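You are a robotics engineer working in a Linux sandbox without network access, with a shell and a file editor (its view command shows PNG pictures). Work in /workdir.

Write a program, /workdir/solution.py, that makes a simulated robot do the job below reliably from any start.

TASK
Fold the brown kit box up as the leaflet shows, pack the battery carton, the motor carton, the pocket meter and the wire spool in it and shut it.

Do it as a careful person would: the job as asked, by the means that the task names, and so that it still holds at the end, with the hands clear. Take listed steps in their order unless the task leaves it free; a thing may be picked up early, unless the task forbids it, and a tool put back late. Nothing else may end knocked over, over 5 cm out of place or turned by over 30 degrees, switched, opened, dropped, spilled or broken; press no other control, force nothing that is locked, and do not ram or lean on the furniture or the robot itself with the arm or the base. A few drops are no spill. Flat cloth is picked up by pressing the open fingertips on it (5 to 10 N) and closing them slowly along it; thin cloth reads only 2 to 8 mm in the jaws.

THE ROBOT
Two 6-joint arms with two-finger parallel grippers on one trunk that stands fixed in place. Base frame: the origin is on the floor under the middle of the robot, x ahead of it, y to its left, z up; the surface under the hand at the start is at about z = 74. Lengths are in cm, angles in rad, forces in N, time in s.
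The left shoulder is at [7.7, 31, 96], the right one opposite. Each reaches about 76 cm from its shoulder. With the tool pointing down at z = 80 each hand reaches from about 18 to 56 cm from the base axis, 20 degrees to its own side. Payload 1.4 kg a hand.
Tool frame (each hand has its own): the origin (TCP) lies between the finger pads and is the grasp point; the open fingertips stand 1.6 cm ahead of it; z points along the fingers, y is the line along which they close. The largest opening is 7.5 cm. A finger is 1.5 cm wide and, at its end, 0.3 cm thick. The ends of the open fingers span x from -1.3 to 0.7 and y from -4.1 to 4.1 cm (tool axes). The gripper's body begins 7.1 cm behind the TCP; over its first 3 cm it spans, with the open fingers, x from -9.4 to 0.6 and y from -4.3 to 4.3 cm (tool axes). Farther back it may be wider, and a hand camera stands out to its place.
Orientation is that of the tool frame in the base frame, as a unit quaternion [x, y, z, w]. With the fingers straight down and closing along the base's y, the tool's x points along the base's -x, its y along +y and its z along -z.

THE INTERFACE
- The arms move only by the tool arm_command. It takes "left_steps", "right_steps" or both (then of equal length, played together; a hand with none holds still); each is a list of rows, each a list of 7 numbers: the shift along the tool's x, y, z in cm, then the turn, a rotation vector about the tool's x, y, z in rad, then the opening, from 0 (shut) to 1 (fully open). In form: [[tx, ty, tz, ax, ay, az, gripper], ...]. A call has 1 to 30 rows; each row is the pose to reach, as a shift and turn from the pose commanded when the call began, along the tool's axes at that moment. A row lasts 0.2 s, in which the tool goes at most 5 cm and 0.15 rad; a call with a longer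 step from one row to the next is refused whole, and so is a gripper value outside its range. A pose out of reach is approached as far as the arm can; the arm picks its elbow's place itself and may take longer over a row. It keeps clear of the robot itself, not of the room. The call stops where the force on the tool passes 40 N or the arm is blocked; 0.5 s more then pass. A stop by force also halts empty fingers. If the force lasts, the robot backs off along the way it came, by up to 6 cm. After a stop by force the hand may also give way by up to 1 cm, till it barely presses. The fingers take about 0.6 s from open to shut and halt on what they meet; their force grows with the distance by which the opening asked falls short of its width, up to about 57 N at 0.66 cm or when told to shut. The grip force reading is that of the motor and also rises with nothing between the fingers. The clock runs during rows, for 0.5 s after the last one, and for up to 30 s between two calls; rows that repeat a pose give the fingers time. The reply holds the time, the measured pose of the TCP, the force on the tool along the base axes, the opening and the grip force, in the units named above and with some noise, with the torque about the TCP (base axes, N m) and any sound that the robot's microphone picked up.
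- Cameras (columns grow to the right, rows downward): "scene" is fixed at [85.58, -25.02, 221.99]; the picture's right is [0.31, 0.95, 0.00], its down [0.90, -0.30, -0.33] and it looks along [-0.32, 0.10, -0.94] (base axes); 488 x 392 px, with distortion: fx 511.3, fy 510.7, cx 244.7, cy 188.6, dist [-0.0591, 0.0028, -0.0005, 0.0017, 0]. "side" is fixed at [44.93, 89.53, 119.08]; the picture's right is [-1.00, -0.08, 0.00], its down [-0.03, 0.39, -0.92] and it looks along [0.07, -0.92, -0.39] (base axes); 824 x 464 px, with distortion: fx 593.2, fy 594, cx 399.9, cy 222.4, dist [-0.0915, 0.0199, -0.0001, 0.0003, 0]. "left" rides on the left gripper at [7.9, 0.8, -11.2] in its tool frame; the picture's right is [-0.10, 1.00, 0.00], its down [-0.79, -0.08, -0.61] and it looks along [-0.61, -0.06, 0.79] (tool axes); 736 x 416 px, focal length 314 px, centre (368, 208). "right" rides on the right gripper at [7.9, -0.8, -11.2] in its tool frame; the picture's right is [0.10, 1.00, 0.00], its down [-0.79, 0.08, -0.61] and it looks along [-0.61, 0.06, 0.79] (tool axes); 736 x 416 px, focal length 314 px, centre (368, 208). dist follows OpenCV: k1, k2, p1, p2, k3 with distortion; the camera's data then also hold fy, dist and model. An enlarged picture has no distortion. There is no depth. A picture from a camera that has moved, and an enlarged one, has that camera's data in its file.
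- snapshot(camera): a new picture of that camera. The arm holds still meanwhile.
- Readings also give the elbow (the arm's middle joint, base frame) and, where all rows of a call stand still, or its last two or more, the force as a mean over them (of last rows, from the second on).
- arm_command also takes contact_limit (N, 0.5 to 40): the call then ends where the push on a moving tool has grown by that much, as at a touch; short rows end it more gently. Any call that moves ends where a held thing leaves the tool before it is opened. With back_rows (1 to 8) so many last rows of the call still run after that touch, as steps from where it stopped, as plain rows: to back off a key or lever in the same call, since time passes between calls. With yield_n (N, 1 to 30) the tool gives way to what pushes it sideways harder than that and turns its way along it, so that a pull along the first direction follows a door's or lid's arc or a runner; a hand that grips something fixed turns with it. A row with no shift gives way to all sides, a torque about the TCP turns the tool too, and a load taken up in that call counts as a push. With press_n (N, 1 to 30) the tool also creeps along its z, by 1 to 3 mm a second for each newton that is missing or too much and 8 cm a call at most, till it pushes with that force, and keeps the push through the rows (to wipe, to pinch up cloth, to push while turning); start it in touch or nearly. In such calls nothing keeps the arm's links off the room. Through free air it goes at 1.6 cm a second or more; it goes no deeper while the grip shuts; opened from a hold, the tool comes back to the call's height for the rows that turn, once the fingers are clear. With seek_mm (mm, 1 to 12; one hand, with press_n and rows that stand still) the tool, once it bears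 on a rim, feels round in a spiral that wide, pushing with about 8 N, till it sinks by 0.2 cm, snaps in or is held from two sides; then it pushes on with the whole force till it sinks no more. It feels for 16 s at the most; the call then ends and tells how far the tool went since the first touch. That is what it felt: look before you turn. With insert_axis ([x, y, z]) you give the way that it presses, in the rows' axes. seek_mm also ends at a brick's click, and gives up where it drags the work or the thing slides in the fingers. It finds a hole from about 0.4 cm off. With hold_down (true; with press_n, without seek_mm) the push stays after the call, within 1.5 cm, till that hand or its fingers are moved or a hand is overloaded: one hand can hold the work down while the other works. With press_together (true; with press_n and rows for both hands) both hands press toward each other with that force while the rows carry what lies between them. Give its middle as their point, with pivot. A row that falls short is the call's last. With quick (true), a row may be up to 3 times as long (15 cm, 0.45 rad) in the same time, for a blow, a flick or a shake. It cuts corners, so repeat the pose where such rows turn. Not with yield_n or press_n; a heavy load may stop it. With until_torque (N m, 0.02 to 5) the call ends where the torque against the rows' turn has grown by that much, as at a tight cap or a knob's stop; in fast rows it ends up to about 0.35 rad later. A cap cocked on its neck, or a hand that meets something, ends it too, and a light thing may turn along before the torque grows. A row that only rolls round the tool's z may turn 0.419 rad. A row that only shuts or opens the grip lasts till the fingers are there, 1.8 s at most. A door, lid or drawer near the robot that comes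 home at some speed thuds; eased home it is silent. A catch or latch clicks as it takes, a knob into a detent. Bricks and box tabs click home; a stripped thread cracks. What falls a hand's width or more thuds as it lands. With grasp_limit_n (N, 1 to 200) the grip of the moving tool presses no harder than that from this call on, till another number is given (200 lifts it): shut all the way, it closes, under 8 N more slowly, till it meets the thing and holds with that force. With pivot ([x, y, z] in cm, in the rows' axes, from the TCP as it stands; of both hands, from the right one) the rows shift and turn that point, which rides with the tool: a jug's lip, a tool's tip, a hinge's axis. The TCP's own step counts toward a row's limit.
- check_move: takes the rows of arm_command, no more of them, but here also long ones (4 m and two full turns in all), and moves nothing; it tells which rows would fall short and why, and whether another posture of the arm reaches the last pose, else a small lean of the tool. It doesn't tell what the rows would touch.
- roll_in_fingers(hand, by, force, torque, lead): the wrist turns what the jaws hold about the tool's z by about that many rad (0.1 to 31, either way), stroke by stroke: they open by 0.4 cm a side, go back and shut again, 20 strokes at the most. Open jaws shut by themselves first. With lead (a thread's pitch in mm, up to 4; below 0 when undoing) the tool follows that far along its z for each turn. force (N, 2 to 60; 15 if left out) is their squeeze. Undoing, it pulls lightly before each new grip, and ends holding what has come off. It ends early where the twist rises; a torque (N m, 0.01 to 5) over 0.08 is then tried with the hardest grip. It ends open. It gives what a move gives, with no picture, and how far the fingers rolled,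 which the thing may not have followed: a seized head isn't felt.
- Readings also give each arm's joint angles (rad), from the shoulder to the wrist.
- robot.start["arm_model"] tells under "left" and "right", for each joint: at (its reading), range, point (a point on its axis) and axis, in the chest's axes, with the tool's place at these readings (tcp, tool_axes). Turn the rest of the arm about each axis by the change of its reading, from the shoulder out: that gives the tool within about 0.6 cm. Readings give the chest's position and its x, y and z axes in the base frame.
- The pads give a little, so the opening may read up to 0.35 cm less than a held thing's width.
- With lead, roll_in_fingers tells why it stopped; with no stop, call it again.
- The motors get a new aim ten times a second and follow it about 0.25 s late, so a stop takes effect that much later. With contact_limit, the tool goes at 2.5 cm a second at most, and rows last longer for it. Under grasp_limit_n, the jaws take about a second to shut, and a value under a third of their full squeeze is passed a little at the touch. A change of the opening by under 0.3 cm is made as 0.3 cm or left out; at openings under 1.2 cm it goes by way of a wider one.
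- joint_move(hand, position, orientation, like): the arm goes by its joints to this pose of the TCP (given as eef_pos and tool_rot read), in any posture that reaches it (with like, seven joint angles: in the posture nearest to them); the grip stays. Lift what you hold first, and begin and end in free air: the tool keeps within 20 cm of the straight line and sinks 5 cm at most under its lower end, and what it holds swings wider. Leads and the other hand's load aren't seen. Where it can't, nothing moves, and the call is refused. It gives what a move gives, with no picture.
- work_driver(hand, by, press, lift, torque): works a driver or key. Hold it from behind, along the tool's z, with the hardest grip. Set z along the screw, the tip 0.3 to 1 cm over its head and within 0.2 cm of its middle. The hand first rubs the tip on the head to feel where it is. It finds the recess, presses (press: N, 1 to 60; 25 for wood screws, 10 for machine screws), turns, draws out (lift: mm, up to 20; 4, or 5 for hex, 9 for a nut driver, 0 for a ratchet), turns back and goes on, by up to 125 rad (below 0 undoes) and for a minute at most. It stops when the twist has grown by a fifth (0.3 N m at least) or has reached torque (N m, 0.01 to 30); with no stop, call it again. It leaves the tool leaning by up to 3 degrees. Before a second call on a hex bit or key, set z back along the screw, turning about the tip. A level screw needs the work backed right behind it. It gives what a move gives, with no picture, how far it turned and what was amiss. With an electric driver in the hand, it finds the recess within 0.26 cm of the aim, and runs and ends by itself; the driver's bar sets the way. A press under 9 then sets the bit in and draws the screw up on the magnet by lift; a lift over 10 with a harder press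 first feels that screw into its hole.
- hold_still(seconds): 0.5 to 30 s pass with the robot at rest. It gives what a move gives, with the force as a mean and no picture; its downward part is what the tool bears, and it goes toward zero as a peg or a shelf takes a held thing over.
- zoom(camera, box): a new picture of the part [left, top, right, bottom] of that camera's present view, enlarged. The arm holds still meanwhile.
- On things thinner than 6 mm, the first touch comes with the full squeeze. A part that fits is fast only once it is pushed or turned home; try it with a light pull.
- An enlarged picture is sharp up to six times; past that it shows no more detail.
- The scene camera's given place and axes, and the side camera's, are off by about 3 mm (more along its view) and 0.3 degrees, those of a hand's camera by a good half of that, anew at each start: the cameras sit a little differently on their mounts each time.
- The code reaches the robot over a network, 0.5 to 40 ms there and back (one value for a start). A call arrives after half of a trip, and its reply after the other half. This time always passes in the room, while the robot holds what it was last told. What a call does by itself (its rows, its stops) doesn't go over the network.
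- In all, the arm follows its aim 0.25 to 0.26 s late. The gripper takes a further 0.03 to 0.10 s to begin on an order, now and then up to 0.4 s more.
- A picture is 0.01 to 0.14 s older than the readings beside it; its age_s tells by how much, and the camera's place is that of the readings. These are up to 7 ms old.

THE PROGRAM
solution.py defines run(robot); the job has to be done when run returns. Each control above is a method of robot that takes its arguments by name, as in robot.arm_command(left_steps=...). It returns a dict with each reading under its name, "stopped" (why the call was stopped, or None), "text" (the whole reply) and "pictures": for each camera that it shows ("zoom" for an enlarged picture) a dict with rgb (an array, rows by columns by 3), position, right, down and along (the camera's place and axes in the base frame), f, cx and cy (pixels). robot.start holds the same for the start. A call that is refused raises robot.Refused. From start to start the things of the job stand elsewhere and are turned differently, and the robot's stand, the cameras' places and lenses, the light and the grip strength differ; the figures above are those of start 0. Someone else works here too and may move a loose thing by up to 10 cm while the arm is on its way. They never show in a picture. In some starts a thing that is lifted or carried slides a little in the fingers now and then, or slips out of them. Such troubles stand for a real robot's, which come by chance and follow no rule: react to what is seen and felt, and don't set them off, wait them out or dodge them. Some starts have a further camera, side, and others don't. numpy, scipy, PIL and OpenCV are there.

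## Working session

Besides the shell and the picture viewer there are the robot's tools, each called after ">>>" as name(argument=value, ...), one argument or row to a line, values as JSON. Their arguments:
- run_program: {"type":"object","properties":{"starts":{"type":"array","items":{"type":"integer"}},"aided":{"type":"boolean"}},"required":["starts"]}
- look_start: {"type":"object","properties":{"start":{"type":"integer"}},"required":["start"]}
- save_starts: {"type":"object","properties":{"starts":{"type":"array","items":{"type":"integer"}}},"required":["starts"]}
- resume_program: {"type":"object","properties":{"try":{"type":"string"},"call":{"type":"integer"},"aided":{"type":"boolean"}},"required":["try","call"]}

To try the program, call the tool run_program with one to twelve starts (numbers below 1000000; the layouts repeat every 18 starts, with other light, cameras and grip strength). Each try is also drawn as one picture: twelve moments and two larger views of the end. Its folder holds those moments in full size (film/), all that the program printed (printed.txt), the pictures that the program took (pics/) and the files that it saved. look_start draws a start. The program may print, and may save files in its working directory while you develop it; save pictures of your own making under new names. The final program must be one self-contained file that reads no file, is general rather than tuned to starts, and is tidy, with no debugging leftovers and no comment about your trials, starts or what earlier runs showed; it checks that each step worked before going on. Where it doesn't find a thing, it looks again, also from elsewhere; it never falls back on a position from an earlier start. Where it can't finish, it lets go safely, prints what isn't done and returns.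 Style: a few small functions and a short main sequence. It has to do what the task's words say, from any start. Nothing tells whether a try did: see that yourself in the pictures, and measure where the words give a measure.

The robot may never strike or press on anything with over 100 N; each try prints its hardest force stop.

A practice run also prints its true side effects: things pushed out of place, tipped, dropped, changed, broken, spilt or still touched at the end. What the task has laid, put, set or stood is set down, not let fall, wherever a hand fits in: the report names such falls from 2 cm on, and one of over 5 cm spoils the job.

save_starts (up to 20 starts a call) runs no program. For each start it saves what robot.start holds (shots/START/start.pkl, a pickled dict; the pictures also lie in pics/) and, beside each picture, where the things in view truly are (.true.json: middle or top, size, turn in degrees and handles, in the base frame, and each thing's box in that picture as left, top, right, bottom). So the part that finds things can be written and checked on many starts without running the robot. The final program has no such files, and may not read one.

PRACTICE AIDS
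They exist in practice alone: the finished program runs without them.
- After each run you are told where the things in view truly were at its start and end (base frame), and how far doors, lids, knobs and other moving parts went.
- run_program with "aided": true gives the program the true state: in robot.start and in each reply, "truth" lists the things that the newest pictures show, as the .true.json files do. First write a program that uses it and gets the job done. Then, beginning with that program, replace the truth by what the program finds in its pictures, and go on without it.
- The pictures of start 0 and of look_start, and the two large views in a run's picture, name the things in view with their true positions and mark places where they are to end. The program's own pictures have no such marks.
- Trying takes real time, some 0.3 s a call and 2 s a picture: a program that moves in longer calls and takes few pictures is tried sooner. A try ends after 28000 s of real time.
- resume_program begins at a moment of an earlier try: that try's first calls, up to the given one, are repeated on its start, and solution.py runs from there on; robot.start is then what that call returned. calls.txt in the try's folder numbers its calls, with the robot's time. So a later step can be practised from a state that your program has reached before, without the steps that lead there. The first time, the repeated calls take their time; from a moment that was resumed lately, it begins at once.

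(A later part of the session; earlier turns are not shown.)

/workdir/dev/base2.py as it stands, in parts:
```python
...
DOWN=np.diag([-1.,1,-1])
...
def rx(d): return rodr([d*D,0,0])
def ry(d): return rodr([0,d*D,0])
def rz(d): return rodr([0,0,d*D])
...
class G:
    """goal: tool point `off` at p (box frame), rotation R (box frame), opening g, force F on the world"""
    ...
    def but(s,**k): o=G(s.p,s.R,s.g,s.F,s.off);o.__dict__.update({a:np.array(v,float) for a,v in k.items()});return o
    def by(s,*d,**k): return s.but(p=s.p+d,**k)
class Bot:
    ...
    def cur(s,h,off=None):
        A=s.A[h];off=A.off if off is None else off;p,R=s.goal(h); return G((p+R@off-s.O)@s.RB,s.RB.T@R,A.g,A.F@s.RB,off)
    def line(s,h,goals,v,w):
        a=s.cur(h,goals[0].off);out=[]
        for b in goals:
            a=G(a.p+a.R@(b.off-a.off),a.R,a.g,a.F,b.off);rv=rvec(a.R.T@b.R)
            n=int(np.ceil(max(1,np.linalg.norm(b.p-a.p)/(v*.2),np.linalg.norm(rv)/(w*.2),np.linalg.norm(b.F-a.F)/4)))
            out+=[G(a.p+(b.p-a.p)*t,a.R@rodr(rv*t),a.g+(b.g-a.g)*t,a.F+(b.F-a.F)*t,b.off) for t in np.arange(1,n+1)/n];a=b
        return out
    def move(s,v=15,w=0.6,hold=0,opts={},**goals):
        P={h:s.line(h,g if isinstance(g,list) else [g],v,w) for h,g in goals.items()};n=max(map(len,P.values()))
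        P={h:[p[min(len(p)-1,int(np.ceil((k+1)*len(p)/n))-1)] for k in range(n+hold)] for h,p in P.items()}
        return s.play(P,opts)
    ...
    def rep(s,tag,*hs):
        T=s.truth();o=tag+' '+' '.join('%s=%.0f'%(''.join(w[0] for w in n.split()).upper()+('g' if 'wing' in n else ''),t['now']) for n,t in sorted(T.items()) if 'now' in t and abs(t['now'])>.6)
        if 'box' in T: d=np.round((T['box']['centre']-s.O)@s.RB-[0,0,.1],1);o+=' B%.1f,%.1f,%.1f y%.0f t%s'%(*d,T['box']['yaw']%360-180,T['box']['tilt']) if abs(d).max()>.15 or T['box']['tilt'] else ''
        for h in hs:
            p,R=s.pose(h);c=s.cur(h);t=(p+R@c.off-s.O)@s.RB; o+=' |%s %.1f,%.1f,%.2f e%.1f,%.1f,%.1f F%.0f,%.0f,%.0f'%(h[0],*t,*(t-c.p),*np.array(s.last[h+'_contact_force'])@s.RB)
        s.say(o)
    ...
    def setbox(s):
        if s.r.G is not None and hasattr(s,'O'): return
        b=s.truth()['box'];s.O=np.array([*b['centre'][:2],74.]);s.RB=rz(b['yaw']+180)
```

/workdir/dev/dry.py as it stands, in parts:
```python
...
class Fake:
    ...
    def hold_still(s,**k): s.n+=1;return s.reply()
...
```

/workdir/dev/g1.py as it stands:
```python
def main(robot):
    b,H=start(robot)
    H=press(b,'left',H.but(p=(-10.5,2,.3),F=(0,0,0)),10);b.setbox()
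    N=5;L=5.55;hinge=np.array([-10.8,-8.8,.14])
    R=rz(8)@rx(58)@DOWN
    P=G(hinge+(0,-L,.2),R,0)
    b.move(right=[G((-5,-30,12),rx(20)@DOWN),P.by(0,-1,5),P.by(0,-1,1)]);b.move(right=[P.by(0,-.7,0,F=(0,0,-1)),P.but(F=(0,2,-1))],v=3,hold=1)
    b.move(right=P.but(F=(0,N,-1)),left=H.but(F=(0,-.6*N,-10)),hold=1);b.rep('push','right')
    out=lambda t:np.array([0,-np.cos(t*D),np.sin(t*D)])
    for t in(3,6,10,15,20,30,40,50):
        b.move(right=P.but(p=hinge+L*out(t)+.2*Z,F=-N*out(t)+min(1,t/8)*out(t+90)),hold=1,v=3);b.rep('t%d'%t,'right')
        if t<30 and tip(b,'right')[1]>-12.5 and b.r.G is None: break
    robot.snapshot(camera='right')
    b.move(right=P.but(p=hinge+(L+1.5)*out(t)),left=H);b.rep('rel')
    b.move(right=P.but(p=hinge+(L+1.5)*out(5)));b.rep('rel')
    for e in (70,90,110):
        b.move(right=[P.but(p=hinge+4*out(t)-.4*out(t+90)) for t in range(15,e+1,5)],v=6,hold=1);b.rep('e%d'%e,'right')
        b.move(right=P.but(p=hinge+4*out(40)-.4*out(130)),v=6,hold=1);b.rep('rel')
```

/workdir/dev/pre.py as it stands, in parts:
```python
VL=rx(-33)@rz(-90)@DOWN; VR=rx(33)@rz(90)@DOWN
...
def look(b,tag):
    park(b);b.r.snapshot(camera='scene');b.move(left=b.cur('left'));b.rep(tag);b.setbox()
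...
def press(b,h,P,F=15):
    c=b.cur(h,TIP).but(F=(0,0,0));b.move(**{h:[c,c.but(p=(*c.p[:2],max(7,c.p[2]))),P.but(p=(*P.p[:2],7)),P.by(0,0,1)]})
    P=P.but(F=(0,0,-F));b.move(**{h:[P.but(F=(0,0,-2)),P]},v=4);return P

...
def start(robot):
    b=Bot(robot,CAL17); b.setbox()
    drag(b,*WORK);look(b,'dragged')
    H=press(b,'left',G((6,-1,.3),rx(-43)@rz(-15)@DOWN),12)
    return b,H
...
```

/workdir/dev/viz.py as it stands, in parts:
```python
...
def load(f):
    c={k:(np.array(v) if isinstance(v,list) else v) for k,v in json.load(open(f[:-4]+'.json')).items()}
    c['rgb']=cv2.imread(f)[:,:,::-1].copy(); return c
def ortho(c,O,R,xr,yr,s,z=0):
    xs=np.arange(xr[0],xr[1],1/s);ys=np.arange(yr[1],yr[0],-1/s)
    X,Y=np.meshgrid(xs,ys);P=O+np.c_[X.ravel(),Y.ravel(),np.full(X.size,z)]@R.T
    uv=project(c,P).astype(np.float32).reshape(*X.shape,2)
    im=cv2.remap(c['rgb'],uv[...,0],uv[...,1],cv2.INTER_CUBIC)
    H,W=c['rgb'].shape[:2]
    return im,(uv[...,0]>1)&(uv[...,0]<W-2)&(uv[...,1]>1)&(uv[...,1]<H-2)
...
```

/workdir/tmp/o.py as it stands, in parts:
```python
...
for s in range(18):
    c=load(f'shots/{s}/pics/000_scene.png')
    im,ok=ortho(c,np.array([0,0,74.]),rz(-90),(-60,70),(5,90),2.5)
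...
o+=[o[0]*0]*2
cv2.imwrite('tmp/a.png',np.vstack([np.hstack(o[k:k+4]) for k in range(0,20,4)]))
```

>>> resume_program(
  try="020_start17",
  call=12,
  aided=true,
)

```text
start 17: the program ran to its end; ended at 60 s after 22 calls; force stops 0; side effects: kit box right side is still touched; picture: runs/023_start17/film.png
truly, at the start (base frame, cm): brown kit box middle [40.8, 5.0, 74.1], turned -178.0 degrees; battery carton middle [63.6, 24.4, 74.8], turned -121.0 degrees; brown kit box inside top [40.9, 4.9, 74.3], turned -178.0 degrees; motor carton middle [29.4, 28.1, 75.1], turned -89.0 degrees; pocket meter middle [60.7, 7.6, 75.0], turned 176.0 degrees; wire spool middle [37.8, 31.6, 75.0], turned 59.0 degrees; brown kit box right back ear middle [30.1, -6.8, 74.1], turned to 0.0 degrees (shut 90.0, open 0.0); brown kit box right side middle [29.8, 4.7, 74.1], turned to 0.0 degrees (shut 90.0, open 0.0); brown kit box right front ear middle [29.5, 16.5, 74.1], turned to -0.0 degrees (shut 90.0, open 0.0); brown kit box inner wall middle [40.4, 22.0, 74.1], turned to 0.0 degrees (shut 90.0, open 0.0); brown kit box wall top middle [40.5, 19.3, 74.1], turned to -0.0 degrees (shut 90.0, open 0.0); brown kit box front wall middle [40.5, 16.6, 74.1], turned to -0.0 degrees (shut 90.0, open 0.0); brown kit box back wall middle [41.2, -6.5, 74.1], turned to -0.0 degrees (shut 90.0, open 0.0); brown kit box right lid wing middle [31.4, -18.2, 74.1], turned to 0.0 degrees (shut 90.0, open 0.0); brown kit box lid middle [41.5, -17.6, 74.1], turned to 0.0 degrees (shut 90.0, open 0.0); brown kit box left front ear middle [51.6, 17.1, 74.1], turned to -0.0 degrees (shut 90.0, open 0.0)
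truly, at the end (base frame, cm): brown kit box middle [40.3, -3.6, 74.1], turned -179.0 degrees; battery carton middle [63.6, 24.4, 74.8], turned -121.0 degrees; brown kit box inside top [40.3, -3.8, 74.3], turned -179.0 degrees; motor carton middle [29.4, 28.1, 75.1], turned -89.0 degrees; pocket meter middle [60.7, 7.6, 75.0], turned 176.0 degrees; wire spool middle [37.8, 31.6, 75.0], turned 59.0 degrees; brown kit box right back ear middle [29.4, -14.3, 76.3], turned to 51.6 degrees (shut 90.0, open 0.0); brown kit box right side middle [29.2, -3.8, 74.1], turned to -0.0 degrees (shut 90.0, open 0.0); brown kit box right front ear middle [29.0, 7.9, 74.2], turned to 0.1 degrees (shut 90.0, open 0.0); brown kit box right lid wing middle [30.7, -26.7, 74.2], turned to -0.0 degrees (shut 90.0, open 0.0); brown kit box back wall middle [40.5, -15.2, 74.2], turned to 0.0 degrees (shut 90.0, open 0.0); brown kit box front wall middle [40.1, 8.0, 74.2], turned to 0.2 degrees (shut 90.0, open 0.0); brown kit box lid middle [40.7, -26.2, 74.2], turned to -0.0 degrees (shut 90.0, open 0.0); brown kit box wall top middle [40.0, 10.7, 74.2], turned to 0.0 degrees (shut 90.0, open 0.0); brown kit box inner wall middle [39.9, 13.4, 74.2], turned to -0.0 degrees (shut 90.0, open 0.0); brown kit box left side middle [51.4, -3.4, 74.2], turned to 0.2 degrees (shut 90.0, open 0.0)
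truly, parts that move: brown kit box right back ear turns from 90 (shut) to 0 (open) degrees: 0 at the start, 0 to 104.3 on the way, 51.6 at the end; brown kit box right side turns from 90 (shut) to 0 (open) degrees: 0 at the start, 0 to 0.2 on the way, -0 at the end; brown kit box right front ear turns from 90 (shut) to 0 (open) degrees: -0 at the start, -0 to 0.1 on the way, 0.1 at the end; brown kit box inner wall turns from 90 (shut) to 0 (open) degrees: 0 at the start, 0 to 0 on the way, -0 at the end; brown kit box wall top turns from 90 (shut) to 0 (open) degrees: -0 at the start, -0 to -0 on the way, 0 at the end; brown kit box front wall turns from 90 (shut) to 0 (open) degrees: -0 at the start, -0 to 0.3 on the way, 0.2 at the end; brown kit box back wall turns from 90 (shut) to 0 (open) degrees: -0 at the start, -0 to -0 on the way, 0 at the end; brown kit box right lid wing turns from 90 (shut) to 0 (open) degrees: 0 at the start, 0 to 0.1 on the way, -0 at the end
```

```bash
cd /workdir; ./L
```

```text
/workdir/runs/023_start17
#17 push  |r -10.7,-14.4,0.25 e0.1,-0.0,-0.1 F1,-4,-0
#18 t3 RBE=3 |r -10.8,-14.3,0.56 e0.0,0.0,-0.1 F-1,-5,-1
#19 t6 RBE=6 |r -10.8,-14.3,0.89 e0.0,0.0,-0.0 F1,-4,-1
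#20 t10 RBE=10 |r -10.8,-14.2,1.27 e0.0,0.0,-0.0 F0,-5,-0
#21 t15 RBE=15 |r -10.8,-14.1,1.65 e-0.0,0.1,-0.1 F0,-6,-0
#22 t20 RBE=19 |r -10.8,-14.0,2.07 e0.0,0.0,-0.2 F1,-3,-0
#23 t30 RBE=28 |r -10.8,-13.6,2.80 e-0.0,-0.0,-0.3 F1,-4,-0
#24 t40 RBE=36 |r -10.8,-13.2,3.47 e0.0,-0.2,-0.4 F-1,-5,1
#25 t50 RBE=47 |r -10.8,-12.5,4.24 e0.0,-0.2,-0.4 F1,-6,2
#27 rel RBE=19
#28 rel RBE=19
#29 e70 RBE=62 |r -10.9,-10.8,3.44 e-0.1,-0.3,-0.3 F0,-1,-1
#30 rel RBE=42
#31 e90 RBE=84 |r -10.8,-9.4,3.75 e-0.0,-0.2,-0.4 F1,-2,-1
#32 rel RBE=43
#33 e110 RBE=104 |r -10.8,-8.1,3.77 e0.0,-0.3,-0.3 F-1,-0,1
#34 rel RBE=52
```

```bash
cd /workdir; python3 - <<'E'
s=open('dev/g1.py').read()
s=s[:s.index('    for e in (70')]+'''    for e in (70,90,110):
        b.move(right=[P.but(p=hinge+4*out(t)-.4*out(t+90)) for t in range(15,e+1,5)],v=6,hold=1);b.rep('e%d'%e,'right')
        b.move(right=P.but(p=hinge+4*out(40)-.4*out(130)),v=6,hold=1);b.rep('rel')
    b.move(left=[H.by(0,0,0,F=(0,0,0)),H.by(0,0,2,F=(0,0,0)),H.by(0,4,2,F=(0,0,0)),H.by(0,4,0)])
    def arc(t):return P.but(p=hinge+4*out(t)-.45*out(t+90),R=rz(8)@rx(58-max(0,t-90)*.3)@DOWN)
    for e,w in ((110,0),(110,10),(130,0),(150,0),(150,0),(170,0),(180,0),(180,10)):
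        b.move(right=[arc(t) for t in range(30,e+1,10)],v=8,hold=1)
        if w: b.last=robot.hold_still(seconds=w)
        b.rep('e%d w%d'%(e,w),'right')
        b.move(right=[arc(t) for t in range(e,29,-10)],v=8,hold=1);b.rep('rel')
    b.last=robot.hold_still(seconds=20);b.rep('20s')
'''
open('dev/g2.py','w').write(s)
E
./mk g2 17 023 34
```

```text
L finger [29. -6. 77.  0.] R finger [ 29. -19.  77.   0.]
arm-arm min 12.1 at call 35; calls under: []
plateL min 0.2 at call 35; calls under: [13 14 15 16 17 18 19 20 21 22 23 24]
plateR min 1.9 at call 51; calls under: []
tableL min -4.1 at call 12; calls under: [12 13 14 15 16 17 18 19 20 21 22 23]
tableR min -0.4 at call 2; calls under: [2 3 4 5]
```

>>> resume_program(
  try="023_start17",
  call=34,
  aided=true,
)

```text
start 17: the program ran to its end; ended at 158 s after 20 calls; force stops 0; side effects: kit box right side is still touched; picture: runs/024_start17/film.png
truly, at the start (base frame, cm): brown kit box middle [40.8, 5.0, 74.1], turned -178.0 degrees; battery carton middle [63.6, 24.4, 74.8], turned -121.0 degrees; brown kit box inside top [40.9, 4.9, 74.3], turned -178.0 degrees; motor carton middle [29.4, 28.1, 75.1], turned -89.0 degrees; pocket meter middle [60.7, 7.6, 75.0], turned 176.0 degrees; wire spool middle [37.8, 31.6, 75.0], turned 59.0 degrees; brown kit box right back ear middle [30.1, -6.8, 74.1], turned to 0.0 degrees (shut 90.0, open 0.0); brown kit box right side middle [29.8, 4.7, 74.1], turned to 0.0 degrees (shut 90.0, open 0.0); brown kit box right front ear middle [29.5, 16.5, 74.1], turned to -0.0 degrees (shut 90.0, open 0.0); brown kit box inner wall middle [40.4, 22.0, 74.1], turned to 0.0 degrees (shut 90.0, open 0.0); brown kit box wall top middle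 [40.5, 19.3, 74.1], turned to -0.0 degrees (shut 90.0, open 0.0); brown kit box front wall middle [40.5, 16.6, 74.1], turned to -0.0 degrees (shut 90.0, open 0.0); brown kit box back wall middle [41.2, -6.5, 74.1], turned to -0.0 degrees (shut 90.0, open 0.0); brown kit box right lid wing middle [31.4, -18.2, 74.1], turned to 0.0 degrees (shut 90.0, open 0.0); brown kit box lid middle [41.5, -17.6, 74.1], turned to 0.0 degrees (shut 90.0, open 0.0); brown kit box left front ear middle [51.6, 17.1, 74.1], turned to -0.0 degrees (shut 90.0, open 0.0)
truly, at the end (base frame, cm): brown kit box middle [40.3, -3.7, 74.2], turned -179.0 degrees; battery carton middle [63.6, 24.4, 74.8], turned -121.0 degrees; brown kit box inside top [40.3, -3.9, 74.3], turned -179.0 degrees; motor carton middle [29.4, 28.1, 75.1], turned -89.0 degrees; pocket meter middle [60.7, 7.6, 75.0], turned 176.0 degrees; wire spool middle [37.8, 31.6, 75.0], turned 59.0 degrees; brown kit box right front ear middle [29.0, 7.8, 74.2], turned to 0.2 degrees (shut 90.0, open 0.0); brown kit box right back ear middle [29.4, -12.2, 76.8], turned to 103.6 degrees (shut 90.0, open 0.0); brown kit box right side middle [29.2, -4.0, 74.1], turned to -0.1 degrees (shut 90.0, open 0.0); brown kit box right lid wing middle [30.7, -26.9, 74.2], turned to 0.0 degrees (shut 90.0, open 0.0); brown kit box back wall middle [40.6, -15.3, 74.2], turned to -0.0 degrees (shut 90.0, open 0.0); brown kit box front wall middle [40.0, 7.8, 74.2], turned to 0.2 degrees (shut 90.0, open 0.0); brown kit box wall top middle [40.0, 10.6, 74.2], turned to -0.0 degrees (shut 90.0, open 0.0); brown kit box inner wall middle [39.9, 13.3, 74.2], turned to -0.0 degrees (shut 90.0, open 0.0); brown kit box lid middle [40.8, -26.4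, 74.2], turned to 0.0 degrees (shut 90.0, open 0.0); brown kit box left back ear middle [51.6, -15.0, 74.2], turned to 0.2 degrees (shut 90.0, open 0.0)
truly, parts that move: brown kit box right back ear turns from 90 (shut) to 0 (open) degrees: 0 at the start, 0 to 172 on the way, 103.6 at the end; brown kit box right side turns from 90 (shut) to 0 (open) degrees: 0 at the start, -0.1 to 0.2 on the way, -0.1 at the end; brown kit box right front ear turns from 90 (shut) to 0 (open) degrees: -0 at the start, -0 to 0.2 on the way, 0.2 at the end; brown kit box inner wall turns from 90 (shut) to 0 (open) degrees: 0 at the start, 0 to 0 on the way, -0 at the end; brown kit box wall top turns from 90 (shut) to 0 (open) degrees: -0 at the start, -0 to -0 on the way, -0 at the end; brown kit box front wall turns from 90 (shut) to 0 (open) degrees: -0 at the start, -0 to 0.3 on the way, 0.2 at the end; brown kit box back wall turns from 90 (shut) to 0 (open) degrees: -0 at the start, -0.1 to -0 on the way, -0 at the end; brown kit box right lid wing turns from 90 (shut) to 0 (open) degrees: 0 at the start, 0 to 0.1 on the way, 0 at the end
```

```bash
cd /workdir; ./L; tail -3 runs/023*/calls.txt | cut -c1-200
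```

```text
/workdir/runs/024_start17
#34 rel RBE=52
#36 e110 w0 RBE=106 |r -10.9,-8.1,3.87 e-0.1,-0.2,-0.2 F1,-2,-1
#37 rel RBE=55
#39 e110 w10 RBE=107 |r -10.8,-8.0,3.85 e-0.0,-0.1,-0.2 F1,-1,-1
#40 rel RBE=63
#41 e130 w0 RBE=125 |r -10.9,-6.8,3.45 e-0.1,-0.2,-0.0 F-0,-1,-0
#42 rel RBE=67
#43 e150 w0 RBE=148 |r -10.9,-5.7,2.43 e-0.1,-0.1,-0.1 F1,-1,-1
#44 rel RBE=76
#45 e150 w0 RBE=146 |r -10.8,-5.8,2.48 e-0.0,-0.2,-0.0 F-4,0,2
#46 rel RBE=80
#47 e170 w0 RBE=165 |r -10.9,-5.0,1.42 e-0.1,-0.1,0.1 F-1,-1,1
#48 rel RBE=88
#49 e180 w0 RBE=172 |r -10.9,-5.0,0.87 e-0.1,-0.2,0.3 F-2,-2,2
#50 rel RBE=94
#52 e180 w10 RBE=172 |r -10.8,-4.9,0.87 e0.0,-0.1,0.3 F-0,-2,3
#53 rel RBE=104
#54 20s RBE=104
32 53.7 s arm_command
33 58.6 s arm_command
34 60.2 s arm_command
```

```bash
cd /workdir; cat > dev/g3.py <<'E'
def main(robot):
    b,H=start(robot)
    H=press(b,'left',H.but(p=(10.5,3,.3),F=(0,0,0)),10);b.setbox()
    N=5;L=5.55;hinge=np.array([10.8,-8.8,.14])
    R=rz(-5)@rx(58)@DOWN
    P=G(hinge+(0,-L,.2),R,0)
    b.move(right=[G((5,-30,12),rx(20)@DOWN),P.by(0,-1,5),P.by(0,-1,1)]);b.move(right=[P.by(0,-.7,0,F=(0,0,-1)),P.but(F=(0,2,-1))],v=3,hold=1)
    b.move(right=P.but(F=(0,N,-1)),left=H.but(F=(0,-.6*N,-10)),hold=1);b.rep('push','right')
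    out=lambda t:np.array([0,-np.cos(t*D),np.sin(t*D)])
    for T in(15,22,30,40):
        b.move(right=[P.but(p=hinge+L*out(t)+.2*Z,F=-N*out(t)+min(1,t/8)*out(t+90)) for t in range(T-12,T+1,3)],hold=1,v=3);b.rep('t%d'%T,'right')
    b.move(right=P.but(p=hinge+(L+1.5)*out(T)),left=H);b.rep('rel')
    b.move(right=P.but(p=hinge+(L+1.5)*out(5)));b.rep('rel')
    def arc(t):return P.but(p=hinge+4*out(t)-.45*out(t+90),R=rz(-5)@rx(58-max(0,t-90)*.3)@DOWN)
    for e,w in ((100,0),(100,3),(100,7),(100,20),(100,30),(100,60),(125,30)):
        b.move(right=[arc(t) for t in range(10,e+1,5)],v=10,hold=1)
        while w: b.last=robot.hold_still(seconds=min(w,30));w-=min(w,30)
        b.rep('e%d w%d'%(e,w),'right')
        b.move(right=[arc(t) for t in range(e,9,-10)],v=10,hold=1);b.rep('rel')
E
./mk g3 17 020 12
```

```text
L body [54. -1. 80.  2.] R finger [ 50. -14.  78.   0.]
arm-arm min 11.8 at call 42; calls under: []
plateL min 12.1 at call 11; calls under: []
plateR min 11.0 at call 1; calls under: []
tableL min -4.1 at call 12; calls under: [12 13 14 15 16 17 18 19 20 21 22 23]
tableR min -0.4 at call 2; calls under: [2 3 4 5]
```

>>> resume_program(
  try="020_start17",
  call=12,
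  aided=true,
)

```text
start 17: the program ran to its end; ended at 249 s after 32 calls; force stops 0; side effects: kit box left side is still touched; picture: runs/025_start17/film.png
truly, at the start (base frame, cm): brown kit box middle [40.8, 5.0, 74.1], turned -178.0 degrees; battery carton middle [63.6, 24.4, 74.8], turned -121.0 degrees; brown kit box inside top [40.9, 4.9, 74.3], turned -178.0 degrees; motor carton middle [29.4, 28.1, 75.1], turned -89.0 degrees; pocket meter middle [60.7, 7.6, 75.0], turned 176.0 degrees; wire spool middle [37.8, 31.6, 75.0], turned 59.0 degrees; brown kit box right back ear middle [30.1, -6.8, 74.1], turned to 0.0 degrees (shut 90.0, open 0.0); brown kit box right side middle [29.8, 4.7, 74.1], turned to 0.0 degrees (shut 90.0, open 0.0); brown kit box right front ear middle [29.5, 16.5, 74.1], turned to -0.0 degrees (shut 90.0, open 0.0); brown kit box inner wall middle [40.4, 22.0, 74.1], turned to 0.0 degrees (shut 90.0, open 0.0); brown kit box wall top middle [40.5, 19.3, 74.1], turned to -0.0 degrees (shut 90.0, open 0.0); brown kit box front wall middle [40.5, 16.6, 74.1], turned to -0.0 degrees (shut 90.0, open 0.0); brown kit box back wall middle [41.2, -6.5, 74.1], turned to -0.0 degrees (shut 90.0, open 0.0); brown kit box right lid wing middle [31.4, -18.2, 74.1], turned to 0.0 degrees (shut 90.0, open 0.0); brown kit box lid middle [41.5, -17.6, 74.1], turned to 0.0 degrees (shut 90.0, open 0.0); brown kit box left front ear middle [51.6, 17.1, 74.1], turned to -0.0 degrees (shut 90.0, open 0.0)
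truly, at the end (base frame, cm): brown kit box middle [40.3, -3.5, 74.1], turned -179.0 degrees; battery carton middle [63.6, 24.4, 74.8], turned -121.0 degrees; brown kit box inside top [40.3, -3.7, 74.3], turned -179.0 degrees; motor carton middle [29.4, 28.1, 75.1], turned -89.0 degrees; pocket meter middle [60.7, 7.6, 75.0], turned 176.0 degrees; wire spool middle [37.8, 31.6, 75.0], turned 59.0 degrees; brown kit box left side middle [51.3, -3.3, 74.1], turned to -0.0 degrees (shut 90.0, open 0.0); brown kit box left back ear middle [51.5, -13.2, 76.6], turned to 67.3 degrees (shut 90.0, open 0.0); brown kit box left front ear middle [51.1, 8.4, 74.2], turned to 0.0 degrees (shut 90.0, open 0.0); brown kit box left lid wing middle [50.8, -26.3, 74.1], turned to 0.0 degrees (shut 90.0, open 0.0); brown kit box back wall middle [40.5, -15.1, 74.2], turned to 0.0 degrees (shut 90.0, open 0.0); brown kit box front wall middle [40.0, 8.0, 74.2], turned to 0.1 degrees (shut 90.0, open 0.0); brown kit box lid middle [40.7, -26.2, 74.2], turned to -0.0 degrees (shut 90.0, open 0.0); brown kit box wall top middle [40.0, 10.8, 74.2], turned to -0.0 degrees (shut 90.0, open 0.0); brown kit box inner wall middle [39.9, 13.5, 74.2], turned to -0.0 degrees (shut 90.0, open 0.0); brown kit box lid flap middle [40.9, -36.8, 74.2], turned to -0.0 degrees (shut 90.0, open 0.0)
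truly, parts that move: brown kit box right back ear turns from 90 (shut) to 0 (open) degrees: 0 at the start, 0 to 0.2 on the way, 0.2 at the end; brown kit box right side turns from 90 (shut) to 0 (open) degrees: 0 at the start, 0 to 0.2 on the way, 0.1 at the end; brown kit box right front ear turns from 90 (shut) to 0 (open) degrees: -0 at the start, -0 to -0 on the way, -0 at the end; brown kit box inner wall turns from 90 (shut) to 0 (open) degrees: 0 at the start, 0 to 0 on the way, -0 at the end; brown kit box wall top turns from 90 (shut) to 0 (open) degrees: -0 at the start, -0 to -0 on the way, -0 at the end; brown kit box front wall turns from 90 (shut) to 0 (open) degrees: -0 at the start, -0 to 0.3 on the way, 0.1 at the end; brown kit box back wall turns from 90 (shut) to 0 (open) degrees: -0 at the start, -0 to -0 on the way, 0 at the end; brown kit box right lid wing turns from 90 (shut) to 0 (open) degrees: 0 at the start, 0 to 0 on the way, 0 at the end
```

```bash
cd /workdir; ./L
```

```text
/workdir/runs/025_start17
#15 !! ['the right forearm leant on something, up to 7 N'] None
#16 !! ['the right forearm leant on something, up to 5 N'] None
#17 push  |r 10.7,-13.9,0.19 e-0.1,0.4,-0.1 F1,-2,-0
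#18 t15 LBE=11 |r 10.7,-13.8,1.39 e-0.1,0.4,-0.4 F9,-4,-4
#19 t22 LBE=17 |r 10.7,-13.6,1.84 e-0.1,0.3,-0.6 F2,-4,-1
#20 t30 LBE=24 |r 10.7,-13.4,2.46 e-0.1,0.2,-0.7 F1,-5,-1
#21 t40 LBE=30 |r 10.7,-13.1,2.93 e-0.1,-0.1,-1.0 F3,-5,0
#22 rel LBE=9
#23 rel LBE=9
#24 e100 w0 LBE=84 |r 10.8,-9.0,3.64 e-0.0,-0.5,-0.5 F2,-2,-2
#25 rel LBE=42
#27 e100 w0 LBE=87 |r 10.7,-8.8,3.85 e-0.1,-0.2,-0.3 F1,-1,0
#28 rel LBE=49
#30 e100 w0 LBE=87 |r 10.7,-8.8,3.77 e-0.1,-0.3,-0.4 F1,-2,-1
#31 rel LBE=50
#33 e100 w0 LBE=88 |r 10.8,-8.7,3.94 e-0.0,-0.2,-0.2 F3,-1,-1
#34 rel LBE=51
#36 e100 w0 LBE=88 |r 10.7,-8.8,3.72 e-0.1,-0.3,-0.4 F0,-2,-1
#37 rel LBE=51
#40 e100 w0 LBE=87 |r 10.7,-8.8,3.84 e-0.1,-0.3,-0.3 F2,-2,-1
#41 rel LBE=51
#43 e125 w0 LBE=114 |r 10.8,-7.1,3.52 e0.0,-0.3,-0.2 F1,-0,-0
#44 rel LBE=67
```

```bash
cd /workdir; cat > dev/g4.py <<'E'
exec(open('/workdir/dev/g3.py').read().replace('def main','def g3').replace("        b.move(right=[arc(t) for t in range(e,9,-10)],v=10,hold=1);b.rep('rel')","        b.move(right=[arc(t) for t in range(e,9,-10)],v=10,hold=1);b.rep('rel')\n    return b,P,hinge,out"))
def main(robot):
    b,P,hinge,out=g3(robot)
    Q=P.but(R=rx(-5)@DOWN)
    arc=lambda t:Q.but(p=hinge+4*out(t)+.45*out(t+90))
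    b.move(right=[P.by(0,-2,8),Q.by(0,0,8),Q.by(0,7,8),arc(100)])
    for e,w in((45,4),(25,4),(0,0),(0,2),(0,8)):
        b.move(right=[arc(t) for t in range(90,e-1,-5)],v=10,hold=1)
        if w: b.last=robot.hold_still(seconds=w)
        b.rep('e%d w%d'%(e,w),'right')
        b.move(right=[arc(t) for t in range(e,91,10)],v=10,hold=1);b.rep('rel')
E
./mk g4 17 025 44
```

```text
    ~~~~~~^^^^^^^^^^^^^^^^^^^^^^^^^^^^^^^^^^^^^^^^^^^^^^^^^^^^^^^
  File "/workdir/solution.py", line 77, in move
    return s.play(P,opts)
           ~~~~~~^^^^^^^^
  File "/workdir/solution.py", line 85, in play
    if e>.3: raise RuntimeError(f'IK short {h} {e:.2f} {A.q} at {g.p}')
             ^^^^^^^^^^^^^^^^^^^^^^^^^^^^^^^^^^^^^^^^^^^^^^^^^^^^^^^^^^
RuntimeError: IK short right 1.33 [0.33 1.26 0.39 1.52 1.62 0.31] at [10.8  -7.35  8.34]
```

>>> resume_program(
  try="025_start17",
  call=44,
  aided=true,
)

```text
start 17: the program ran to its end; ended at 249 s after 0 calls; force stops 0; side effects: kit box left side is still touched; picture: runs/026_start17/film.png
truly, at the start (base frame, cm): brown kit box middle [40.8, 5.0, 74.1], turned -178.0 degrees; battery carton middle [63.6, 24.4, 74.8], turned -121.0 degrees; brown kit box inside top [40.9, 4.9, 74.3], turned -178.0 degrees; motor carton middle [29.4, 28.1, 75.1], turned -89.0 degrees; pocket meter middle [60.7, 7.6, 75.0], turned 176.0 degrees; wire spool middle [37.8, 31.6, 75.0], turned 59.0 degrees; brown kit box right back ear middle [30.1, -6.8, 74.1], turned to 0.0 degrees (shut 90.0, open 0.0); brown kit box right side middle [29.8, 4.7, 74.1], turned to 0.0 degrees (shut 90.0, open 0.0); brown kit box right front ear middle [29.5, 16.5, 74.1], turned to -0.0 degrees (shut 90.0, open 0.0); brown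 kit box inner wall middle [40.4, 22.0, 74.1], turned to 0.0 degrees (shut 90.0, open 0.0); brown kit box wall top middle [40.5, 19.3, 74.1], turned to -0.0 degrees (shut 90.0, open 0.0); brown kit box front wall middle [40.5, 16.6, 74.1], turned to -0.0 degrees (shut 90.0, open 0.0); brown kit box back wall middle [41.2, -6.5, 74.1], turned to -0.0 degrees (shut 90.0, open 0.0); brown kit box right lid wing middle [31.4, -18.2, 74.1], turned to 0.0 degrees (shut 90.0, open 0.0); brown kit box lid middle [41.5, -17.6, 74.1], turned to 0.0 degrees (shut 90.0, open 0.0); brown kit box left front ear middle [51.6, 17.1, 74.1], turned to -0.0 degrees (shut 90.0, open 0.0)
truly, at the end (base frame, cm): brown kit box middle [40.3, -3.5, 74.1], turned -179.0 degrees; battery carton middle [63.6, 24.4, 74.8], turned -121.0 degrees; brown kit box inside top [40.3, -3.7, 74.3], turned -179.0 degrees; motor carton middle [29.4, 28.1, 75.1], turned -89.0 degrees; pocket meter middle [60.7, 7.6, 75.0], turned 176.0 degrees; wire spool middle [37.8, 31.6, 75.0], turned 59.0 degrees; brown kit box left side middle [51.3, -3.3, 74.1], turned to -0.0 degrees (shut 90.0, open 0.0); brown kit box left back ear middle [51.5, -13.2, 76.6], turned to 67.3 degrees (shut 90.0, open 0.0); brown kit box left front ear middle [51.1, 8.4, 74.2], turned to 0.0 degrees (shut 90.0, open 0.0); brown kit box left lid wing middle [50.8, -26.3, 74.1], turned to 0.0 degrees (shut 90.0, open 0.0); brown kit box back wall middle [40.5, -15.1, 74.2], turned to 0.0 degrees (shut 90.0, open 0.0); brown kit box front wall middle [40.0, 8.0, 74.2], turned to 0.1 degrees (shut 90.0, open 0.0); brown kit box lid middle [40.7, -26.2, 74.2], turned to -0.0 degrees (shut 90.0, open 0.0); brown kit box wall top middle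 [40.0, 10.8, 74.2], turned to -0.0 degrees (shut 90.0, open 0.0); brown kit box inner wall middle [39.9, 13.5, 74.2], turned to -0.0 degrees (shut 90.0, open 0.0); brown kit box lid flap middle [40.9, -36.8, 74.2], turned to -0.0 degrees (shut 90.0, open 0.0)
truly, parts that move: brown kit box right back ear turns from 90 (shut) to 0 (open) degrees: 0 at the start, 0 to 0.2 on the way, 0.2 at the end; brown kit box right side turns from 90 (shut) to 0 (open) degrees: 0 at the start, 0 to 0.2 on the way, 0.1 at the end; brown kit box right front ear turns from 90 (shut) to 0 (open) degrees: -0 at the start, -0 to -0 on the way, -0 at the end; brown kit box inner wall turns from 90 (shut) to 0 (open) degrees: 0 at the start, 0 to 0 on the way, -0 at the end; brown kit box wall top turns from 90 (shut) to 0 (open) degrees: -0 at the start, -0 to -0 on the way, -0 at the end; brown kit box front wall turns from 90 (shut) to 0 (open) degrees: -0 at the start, -0 to 0.3 on the way, 0.1 at the end; brown kit box back wall turns from 90 (shut) to 0 (open) degrees: -0 at the start, -0 to -0 on the way, 0 at the end; brown kit box right lid wing turns from 90 (shut) to 0 (open) degrees: 0 at the start, 0 to 0 on the way, 0 at the end
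ERR IK short right 3.17 [0.26 1.33 0.25 1.52 1.62 0.23] at [ 10.8  -14.35   8.34]
```

```bash
cd /workdir; ./L; ls runs/025*/film
```

```text
/workdir/runs/026_start17
#44 rel LBE=67
ERR IK short right 3.17 [0.26 1.33 0.25 1.52 1.62 0.23] at [ 10.8  -14.35   8.34]
00_21s.png
01_27s.png
02_38s.png
03_47s.png
04_60s.png
05_72s.png
06_100s.png
07_108s.png
08_146s.png
09_176s.png
10_246s.png
11_249s.png
```

```bash
cd /workdir; sed -i 's/Q=P.but(R=rx(-5)@DOWN)/Q=P.but(R=ry(-18)@DOWN)/' dev/g4.py; ./mk g4 17 025 44
```

```text
L body [54. -1. 80.  2.] R body [ 51. -12.  88.   2.]
arm-arm min 10.5 at call 45; calls under: []
plateL min 12.1 at call 11; calls under: []
plateR min 11.0 at call 1; calls under: []
tableL min -4.1 at call 12; calls under: [12 13 14 15 16 17 18 19 20 21 22 23]
tableR min -0.4 at call 2; calls under: [2 3 4 5]
```

View /workdir/runs/025_start17/film/02_38s.png

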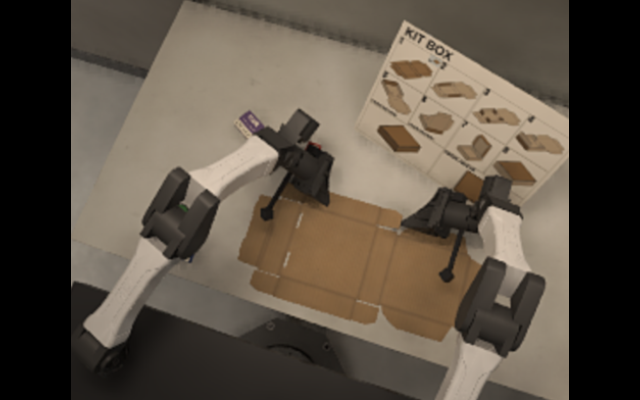

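>>> resume_program(
  try="025_start17",
  call=44,
  aided=true,
)

```text
start 17: the program ran to its end; ended at 306 s after 15 calls; force stops 0; side effects: kit box left side is still touched; picture: runs/027_start17/film.png
truly, at the start (base frame, cm): brown kit box middle [40.8, 5.0, 74.1], turned -178.0 degrees; battery carton middle [63.6, 24.4, 74.8], turned -121.0 degrees; brown kit box inside top [40.9, 4.9, 74.3], turned -178.0 degrees; motor carton middle [29.4, 28.1, 75.1], turned -89.0 degrees; pocket meter middle [60.7, 7.6, 75.0], turned 176.0 degrees; wire spool middle [37.8, 31.6, 75.0], turned 59.0 degrees; brown kit box right back ear middle [30.1, -6.8, 74.1], turned to 0.0 degrees (shut 90.0, open 0.0); brown kit box right side middle [29.8, 4.7, 74.1], turned to 0.0 degrees (shut 90.0, open 0.0); brown kit box right front ear middle [29.5, 16.5, 74.1], turned to -0.0 degrees (shut 90.0, open 0.0); brown kit box inner wall middle [40.4, 22.0, 74.1], turned to 0.0 degrees (shut 90.0, open 0.0); brown kit box wall top middle [40.5, 19.3, 74.1], turned to -0.0 degrees (shut 90.0, open 0.0); brown kit box front wall middle [40.5, 16.6, 74.1], turned to -0.0 degrees (shut 90.0, open 0.0); brown kit box back wall middle [41.2, -6.5, 74.1], turned to -0.0 degrees (shut 90.0, open 0.0); brown kit box right lid wing middle [31.4, -18.2, 74.1], turned to 0.0 degrees (shut 90.0, open 0.0); brown kit box lid middle [41.5, -17.6, 74.1], turned to 0.0 degrees (shut 90.0, open 0.0); brown kit box left front ear middle [51.6, 17.1, 74.1], turned to -0.0 degrees (shut 90.0, open 0.0)
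truly, at the end (base frame, cm): brown kit box middle [40.3, -3.5, 74.1], turned -179.0 degrees; battery carton middle [63.6, 24.4, 74.8], turned -121.0 degrees; brown kit box inside top [40.3, -3.7, 74.3], turned -179.0 degrees; motor carton middle [29.4, 28.1, 75.1], turned -89.0 degrees; pocket meter middle [60.7, 7.6, 75.0], turned 176.0 degrees; wire spool middle [37.8, 31.6, 75.0], turned 59.0 degrees; brown kit box left side middle [51.3, -3.3, 74.1], turned to -0.0 degrees (shut 90.0, open 0.0); brown kit box left back ear middle [51.5, -14.6, 75.2], turned to 23.4 degrees (shut 90.0, open 0.0); brown kit box left front ear middle [51.1, 8.4, 74.2], turned to 0.0 degrees (shut 90.0, open 0.0); brown kit box back wall middle [40.5, -15.1, 74.2], turned to 0.0 degrees (shut 90.0, open 0.0); brown kit box front wall middle [40.0, 8.0, 74.2], turned to 0.1 degrees (shut 90.0, open 0.0); brown kit box wall top middle [40.0, 10.8, 74.2], turned to -0.0 degrees (shut 90.0, open 0.0); brown kit box left lid wing middle [50.8, -26.3, 74.1], turned to 0.0 degrees (shut 90.0, open 0.0); brown kit box inner wall middle [39.9, 13.5, 74.2], turned to -0.0 degrees (shut 90.0, open 0.0); brown kit box lid middle [40.7, -26.2, 74.2], turned to -0.0 degrees (shut 90.0, open 0.0); brown kit box right side middle [29.2, -3.8, 74.2], turned to 0.1 degrees (shut 90.0, open 0.0)
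truly, parts that move: brown kit box right back ear turns from 90 (shut) to 0 (open) degrees: 0 at the start, 0 to 0.1 on the way, 0.1 at the end; brown kit box right side turns from 90 (shut) to 0 (open) degrees: 0 at the start, 0 to 0.1 on the way, 0.1 at the end; brown kit box right front ear turns from 90 (shut) to 0 (open) degrees: -0 at the start, -0 to -0 on the way, -0 at the end; brown kit box inner wall turns from 90 (shut) to 0 (open) degrees: 0 at the start, 0 to 0 on the way, -0 at the end; brown kit box wall top turns from 90 (shut) to 0 (open) degrees: -0 at the start, -0 to -0 on the way, -0 at the end; brown kit box front wall turns from 90 (shut) to 0 (open) degrees: -0 at the start, -0 to 0.1 on the way, 0.1 at the end; brown kit box back wall turns from 90 (shut) to 0 (open) degrees: -0 at the start, -0 to -0 on the way, 0 at the end; brown kit box right lid wing turns from 90 (shut) to 0 (open) degrees: 0 at the start, 0 to 0 on the way, 0 at the end
```

```bash
cd /workdir; ./L
```

```text
/workdir/runs/027_start17
#44 rel LBE=67
#47 e45 w4 LBE=43 |r 10.7,-11.3,3.00 e-0.1,-0.0,-0.3 F3,1,-1
#48 rel LBE=54
#50 e25 w4 LBE=31 |r 10.9,-12.0,2.48 e0.1,0.3,0.2 F1,0,2
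#51 rel LBE=48
#52 e0 w0 LBE=8 |r 10.9,-12.6,1.01 e0.1,0.2,0.4 F0,0,1
#53 rel LBE=28
#55 e0 w2 LBE=8 |r 10.9,-12.6,0.96 e0.1,0.2,0.4 F0,-0,2
#56 rel LBE=25
#58 e0 w8 LBE=7 |r 11.0,-12.7,0.97 e0.2,0.1,0.4 F0,1,1
#59 rel LBE=23
```

```bash
cd /workdir; python3 - <<'E'
import sys;sys.path.insert(0,'dev')
from viz import *
o=[]
for s in range(18):
    c=load(f'shots/{s}/pics/000_scene.png')
    im,m=ortho(c,np.array([0,0,74.]),rz(90),(-60,70),(-90,-5),2.6)
    im=im[::-1,::-1].copy()
    # columns: y from +70 to -60 ; rows: x from 90 to 5
    im=(255*(im/255.)**.8).astype(np.uint8)
    for y in range(-60,70,20): cv2.line(im,(int((70-y)*2.6),0),(int((70-y)*2.6),300),(0,255,255) if y==0 else (90,160,160),1)
    for x in (20,40,60): cv2.line(im,(0,int((90-x)*2.6)),(400,int((90-x)*2.6)),(90,160,160),1)
    cv2.putText(im,str(s),(3,16),0,.6,(255,0,0),2);o.append(im)
o+= [o[0]*0]*2
cv2.imwrite('tmp/a.png',np.vstack([np.hstack(o[k:k+4]) for k in range(0,20,4)])[:,:,::-1])
E
```

```text
(no output)
```

View /workdir/tmp/a.png

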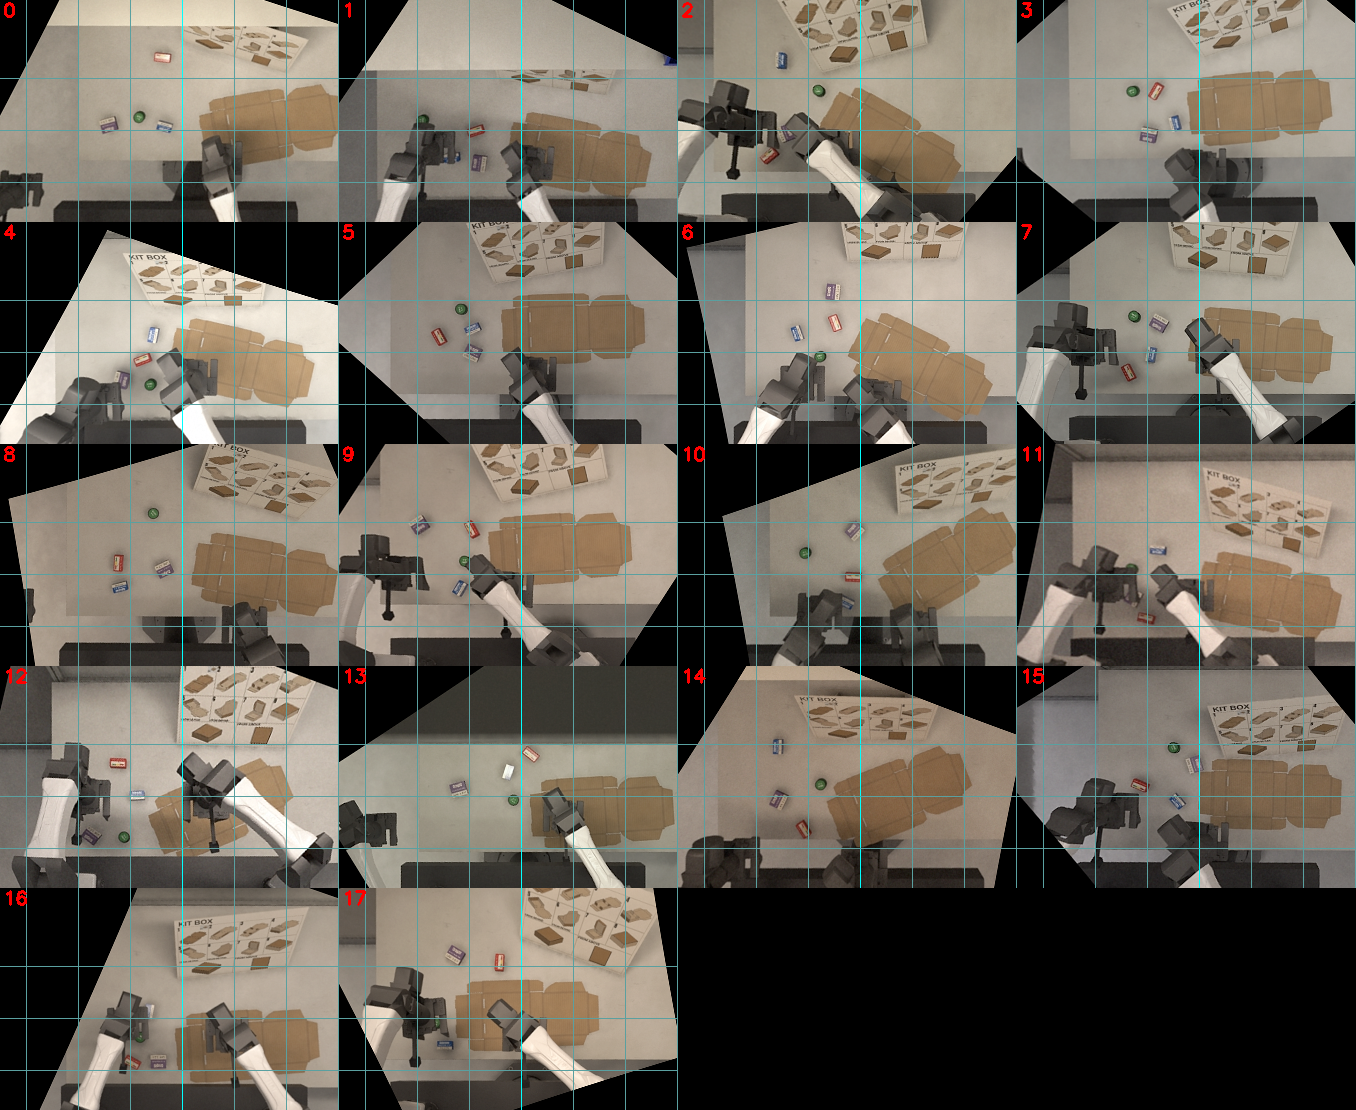

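```bash
cd /workdir; cat >> dev/pre.py <<'E'
X=np.array([1.,0,0]);Y=np.array([0,1.,0])
def hop(b,h,P,z=8,**k):
    c=b.cur(h,P.off).but(F=(0,0,0));b.move(**{h:[c,c.but(p=(*c.p[:2],max(z,c.p[2]))),P.but(p=(*P.p[:2],max(z,P.p[2]))),P]},**k)
def lift(b,h,H,hinge,n,L,end,N=5,yaw=0):
    """friction lift; n=+1 pushes toward +y"""
    o='left' if h=='right' else 'right';hinge=np.array(hinge,float);out=lambda t:np.array([0,-n*np.cos(t*D),np.sin(t*D)])
    P=G(hinge+L*out(0)+.2*Z,rz(yaw)@rx(58*n)@DOWN)
    aim=(H.p-P.p)*[1,1,0];aim=aim/(aim[1]*n)-n*Y
    hop(b,h,P.by(0,-n,1));b.move(**{h:[P.by(0,-.7*n,0,F=-Z),P.but(F=2*n*Y-Z)]},v=3,hold=1)
    b.move(**{h:P.but(F=N*(n*Y+aim)-Z),o:H.but(F=H.F-.6*N*(n*Y+aim))},hold=1);b.rep('push',h)
    b.move(**{h:[P.but(p=hinge+L*out(t)+.2*Z,F=N*(aim-out(t))+min(1,t/8)*out(t+90)) for t in range(3,end+1,3)]},v=4,hold=10);b.rep('lift',h)
    b.move(**{h:P.but(p=hinge+(L+1.5)*out(end)),o:H});b.rep('rel')
def side(b,s,end=155):
    """s=-1 near, +1 far"""
    H=press(b,'right',G((s*9.8,-2,.3),VR),10);b.setbox()
    lift(b,'left',H,(s*10.6,8.8,.14),-1,6.02,36,yaw=-12 if s<0 else 0)
    hop(b,'left',G((s*14.5,16,8),VL))
    H=press(b,'right',G((-s*3.5,6,.3),ry(-20*(s>0))@VR),13)
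    hinge=np.array([s*8.65,0,.14]);u=lambda t:np.array([s*np.cos(t*D),0,np.sin(t*D)])
    P=G(hinge+5.1*u(0)+12.3*Y,VL);aim=-Y*.3
    hop(b,'left',P.by(s*.7,0,1));b.move(left=[P.by(s*.7,0,0,F=-Z),P.but(F=-3*s*X-Z)],v=3,hold=1)
    b.move(left=P.but(F=6*(aim-s*X)),right=H.but(F=H.F-4*(aim-s*X)),hold=1);b.rep('earpush','left')
    for T in (10,20,35,50):
        b.move(left=[P.but(p=hinge+4.6*u(t)+1.1*u(t+90)+12.3*Y+.5*s*X-1.1*Z,F=6*(aim-s*X)+u(t+90)*.5) for t in range(T-10,T+1,3)],v=4,hold=1);b.rep('t%d'%T,'left')
    b.move(left=b.cur('left').by(s*3.5,0,0,F=(0,0,0)),right=H);b.rep('rel')
    def arc(t):
        F=.5*D*(.38*t+3.7)/.04;w=np.clip((t-70)/20,0,1)
        p=(1-w)*(4.8*u(t)-Z+.5*s*X)+w*(3.9*u(t)-.45*u(t+90))
        return G(hinge+p+7*Y,ry(-20*(s<0)*np.clip(t/120,0,1))@VL,F=F*u(t+90)-(3 if t<90 else 0)*u(t))
    b.move(left=[arc(20).by(s*1.5,4,0,F=(0,0,0)),arc(20).by(s*1.5,0,0,F=(0,0,0))]);t0=25
    for e in (60,90,110,130,end):
        gs=[arc(t) for t in range(t0,e+1,5)];t0=e
        b.move(left=gs,right=[H.but(F=H.F-.6*g.F*[1,1,0]) for g in gs],v=6,hold=1);b.rep('e%d'%e,'left','right')
    b.last=b.r.hold_still(seconds=4);b.rep('held')
    b.move(left=[arc(t).but(F=(0,0,0)) for t in range(end,74,-10)],right=H,v=6);b.rep('rel')
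    b.move(left=b.cur('left').by(s*.5,0,5))
E
cat > dev/g5.py <<'E'
def main(robot):
    b,H=start(robot)
    hop(b,'left',G((0,20,10),rx(-33)@DOWN))
    side(b,-1);side(b,1);look(b,'sides')
E
./mk g5 17 020 12
```

```text
L finger [36. -1. 82.  0.] R body [35. -2. 82.  2.]
arm-arm min -1.1 at call 35; calls under: [34 35 36 37 62 63 64]
plateL min -0.1 at call 32; calls under: [25 31 32]
plateR min 5.9 at call 15; calls under: []
tableL min -4.1 at call 12; calls under: [12 13 17 44 64]
tableR min -2.5 at call 50; calls under: [ 2  3  4  5 23 24 25 26 27 28 29 30]
```

```bash
cd /workdir; sed -i "s/H=press(b,'right',G((-s\*3.5,6,.3),ry(-20\*(s>0))@VR),13)/H=press(b,'right',G((4,4,.3),rx(43)@rz(15)@DOWN) if s<0 else G((-3.5,4,.3),rx(33)@ry(-28)@rz(100)@DOWN),13)/; s/return G(hinge+p+7\*Y,ry(-20\*(s<0)\*np.clip(t\/120,0,1))@VL,F=F\*u(t+90)-(3 if t<90 else 0)\*u(t))/F=F*u(t+90)-(3 if t<90 else 0)*u(t);return G(hinge+p+7*Y,VL,F=F-.2*abs(F[0])*Y)/; s/aim=-Y\*.3/aim=-Y*.4/" dev/pre.py; ./mk g5 17 020 12
```

```text
L body [36. -1. 85.  2.] R body [31. -3. 82.  2.]
arm-arm min 2.0 at call 64; calls under: []
plateL min 0.6 at call 32; calls under: [25 31 32]
plateR min 3.0 at call 50; calls under: []
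tableL min -4.1 at call 12; calls under: [12 13 17 44 64]
tableR min -3.6 at call 36; calls under: [ 2  3  4  5 23 24 25 26 27 28 29 30]
```

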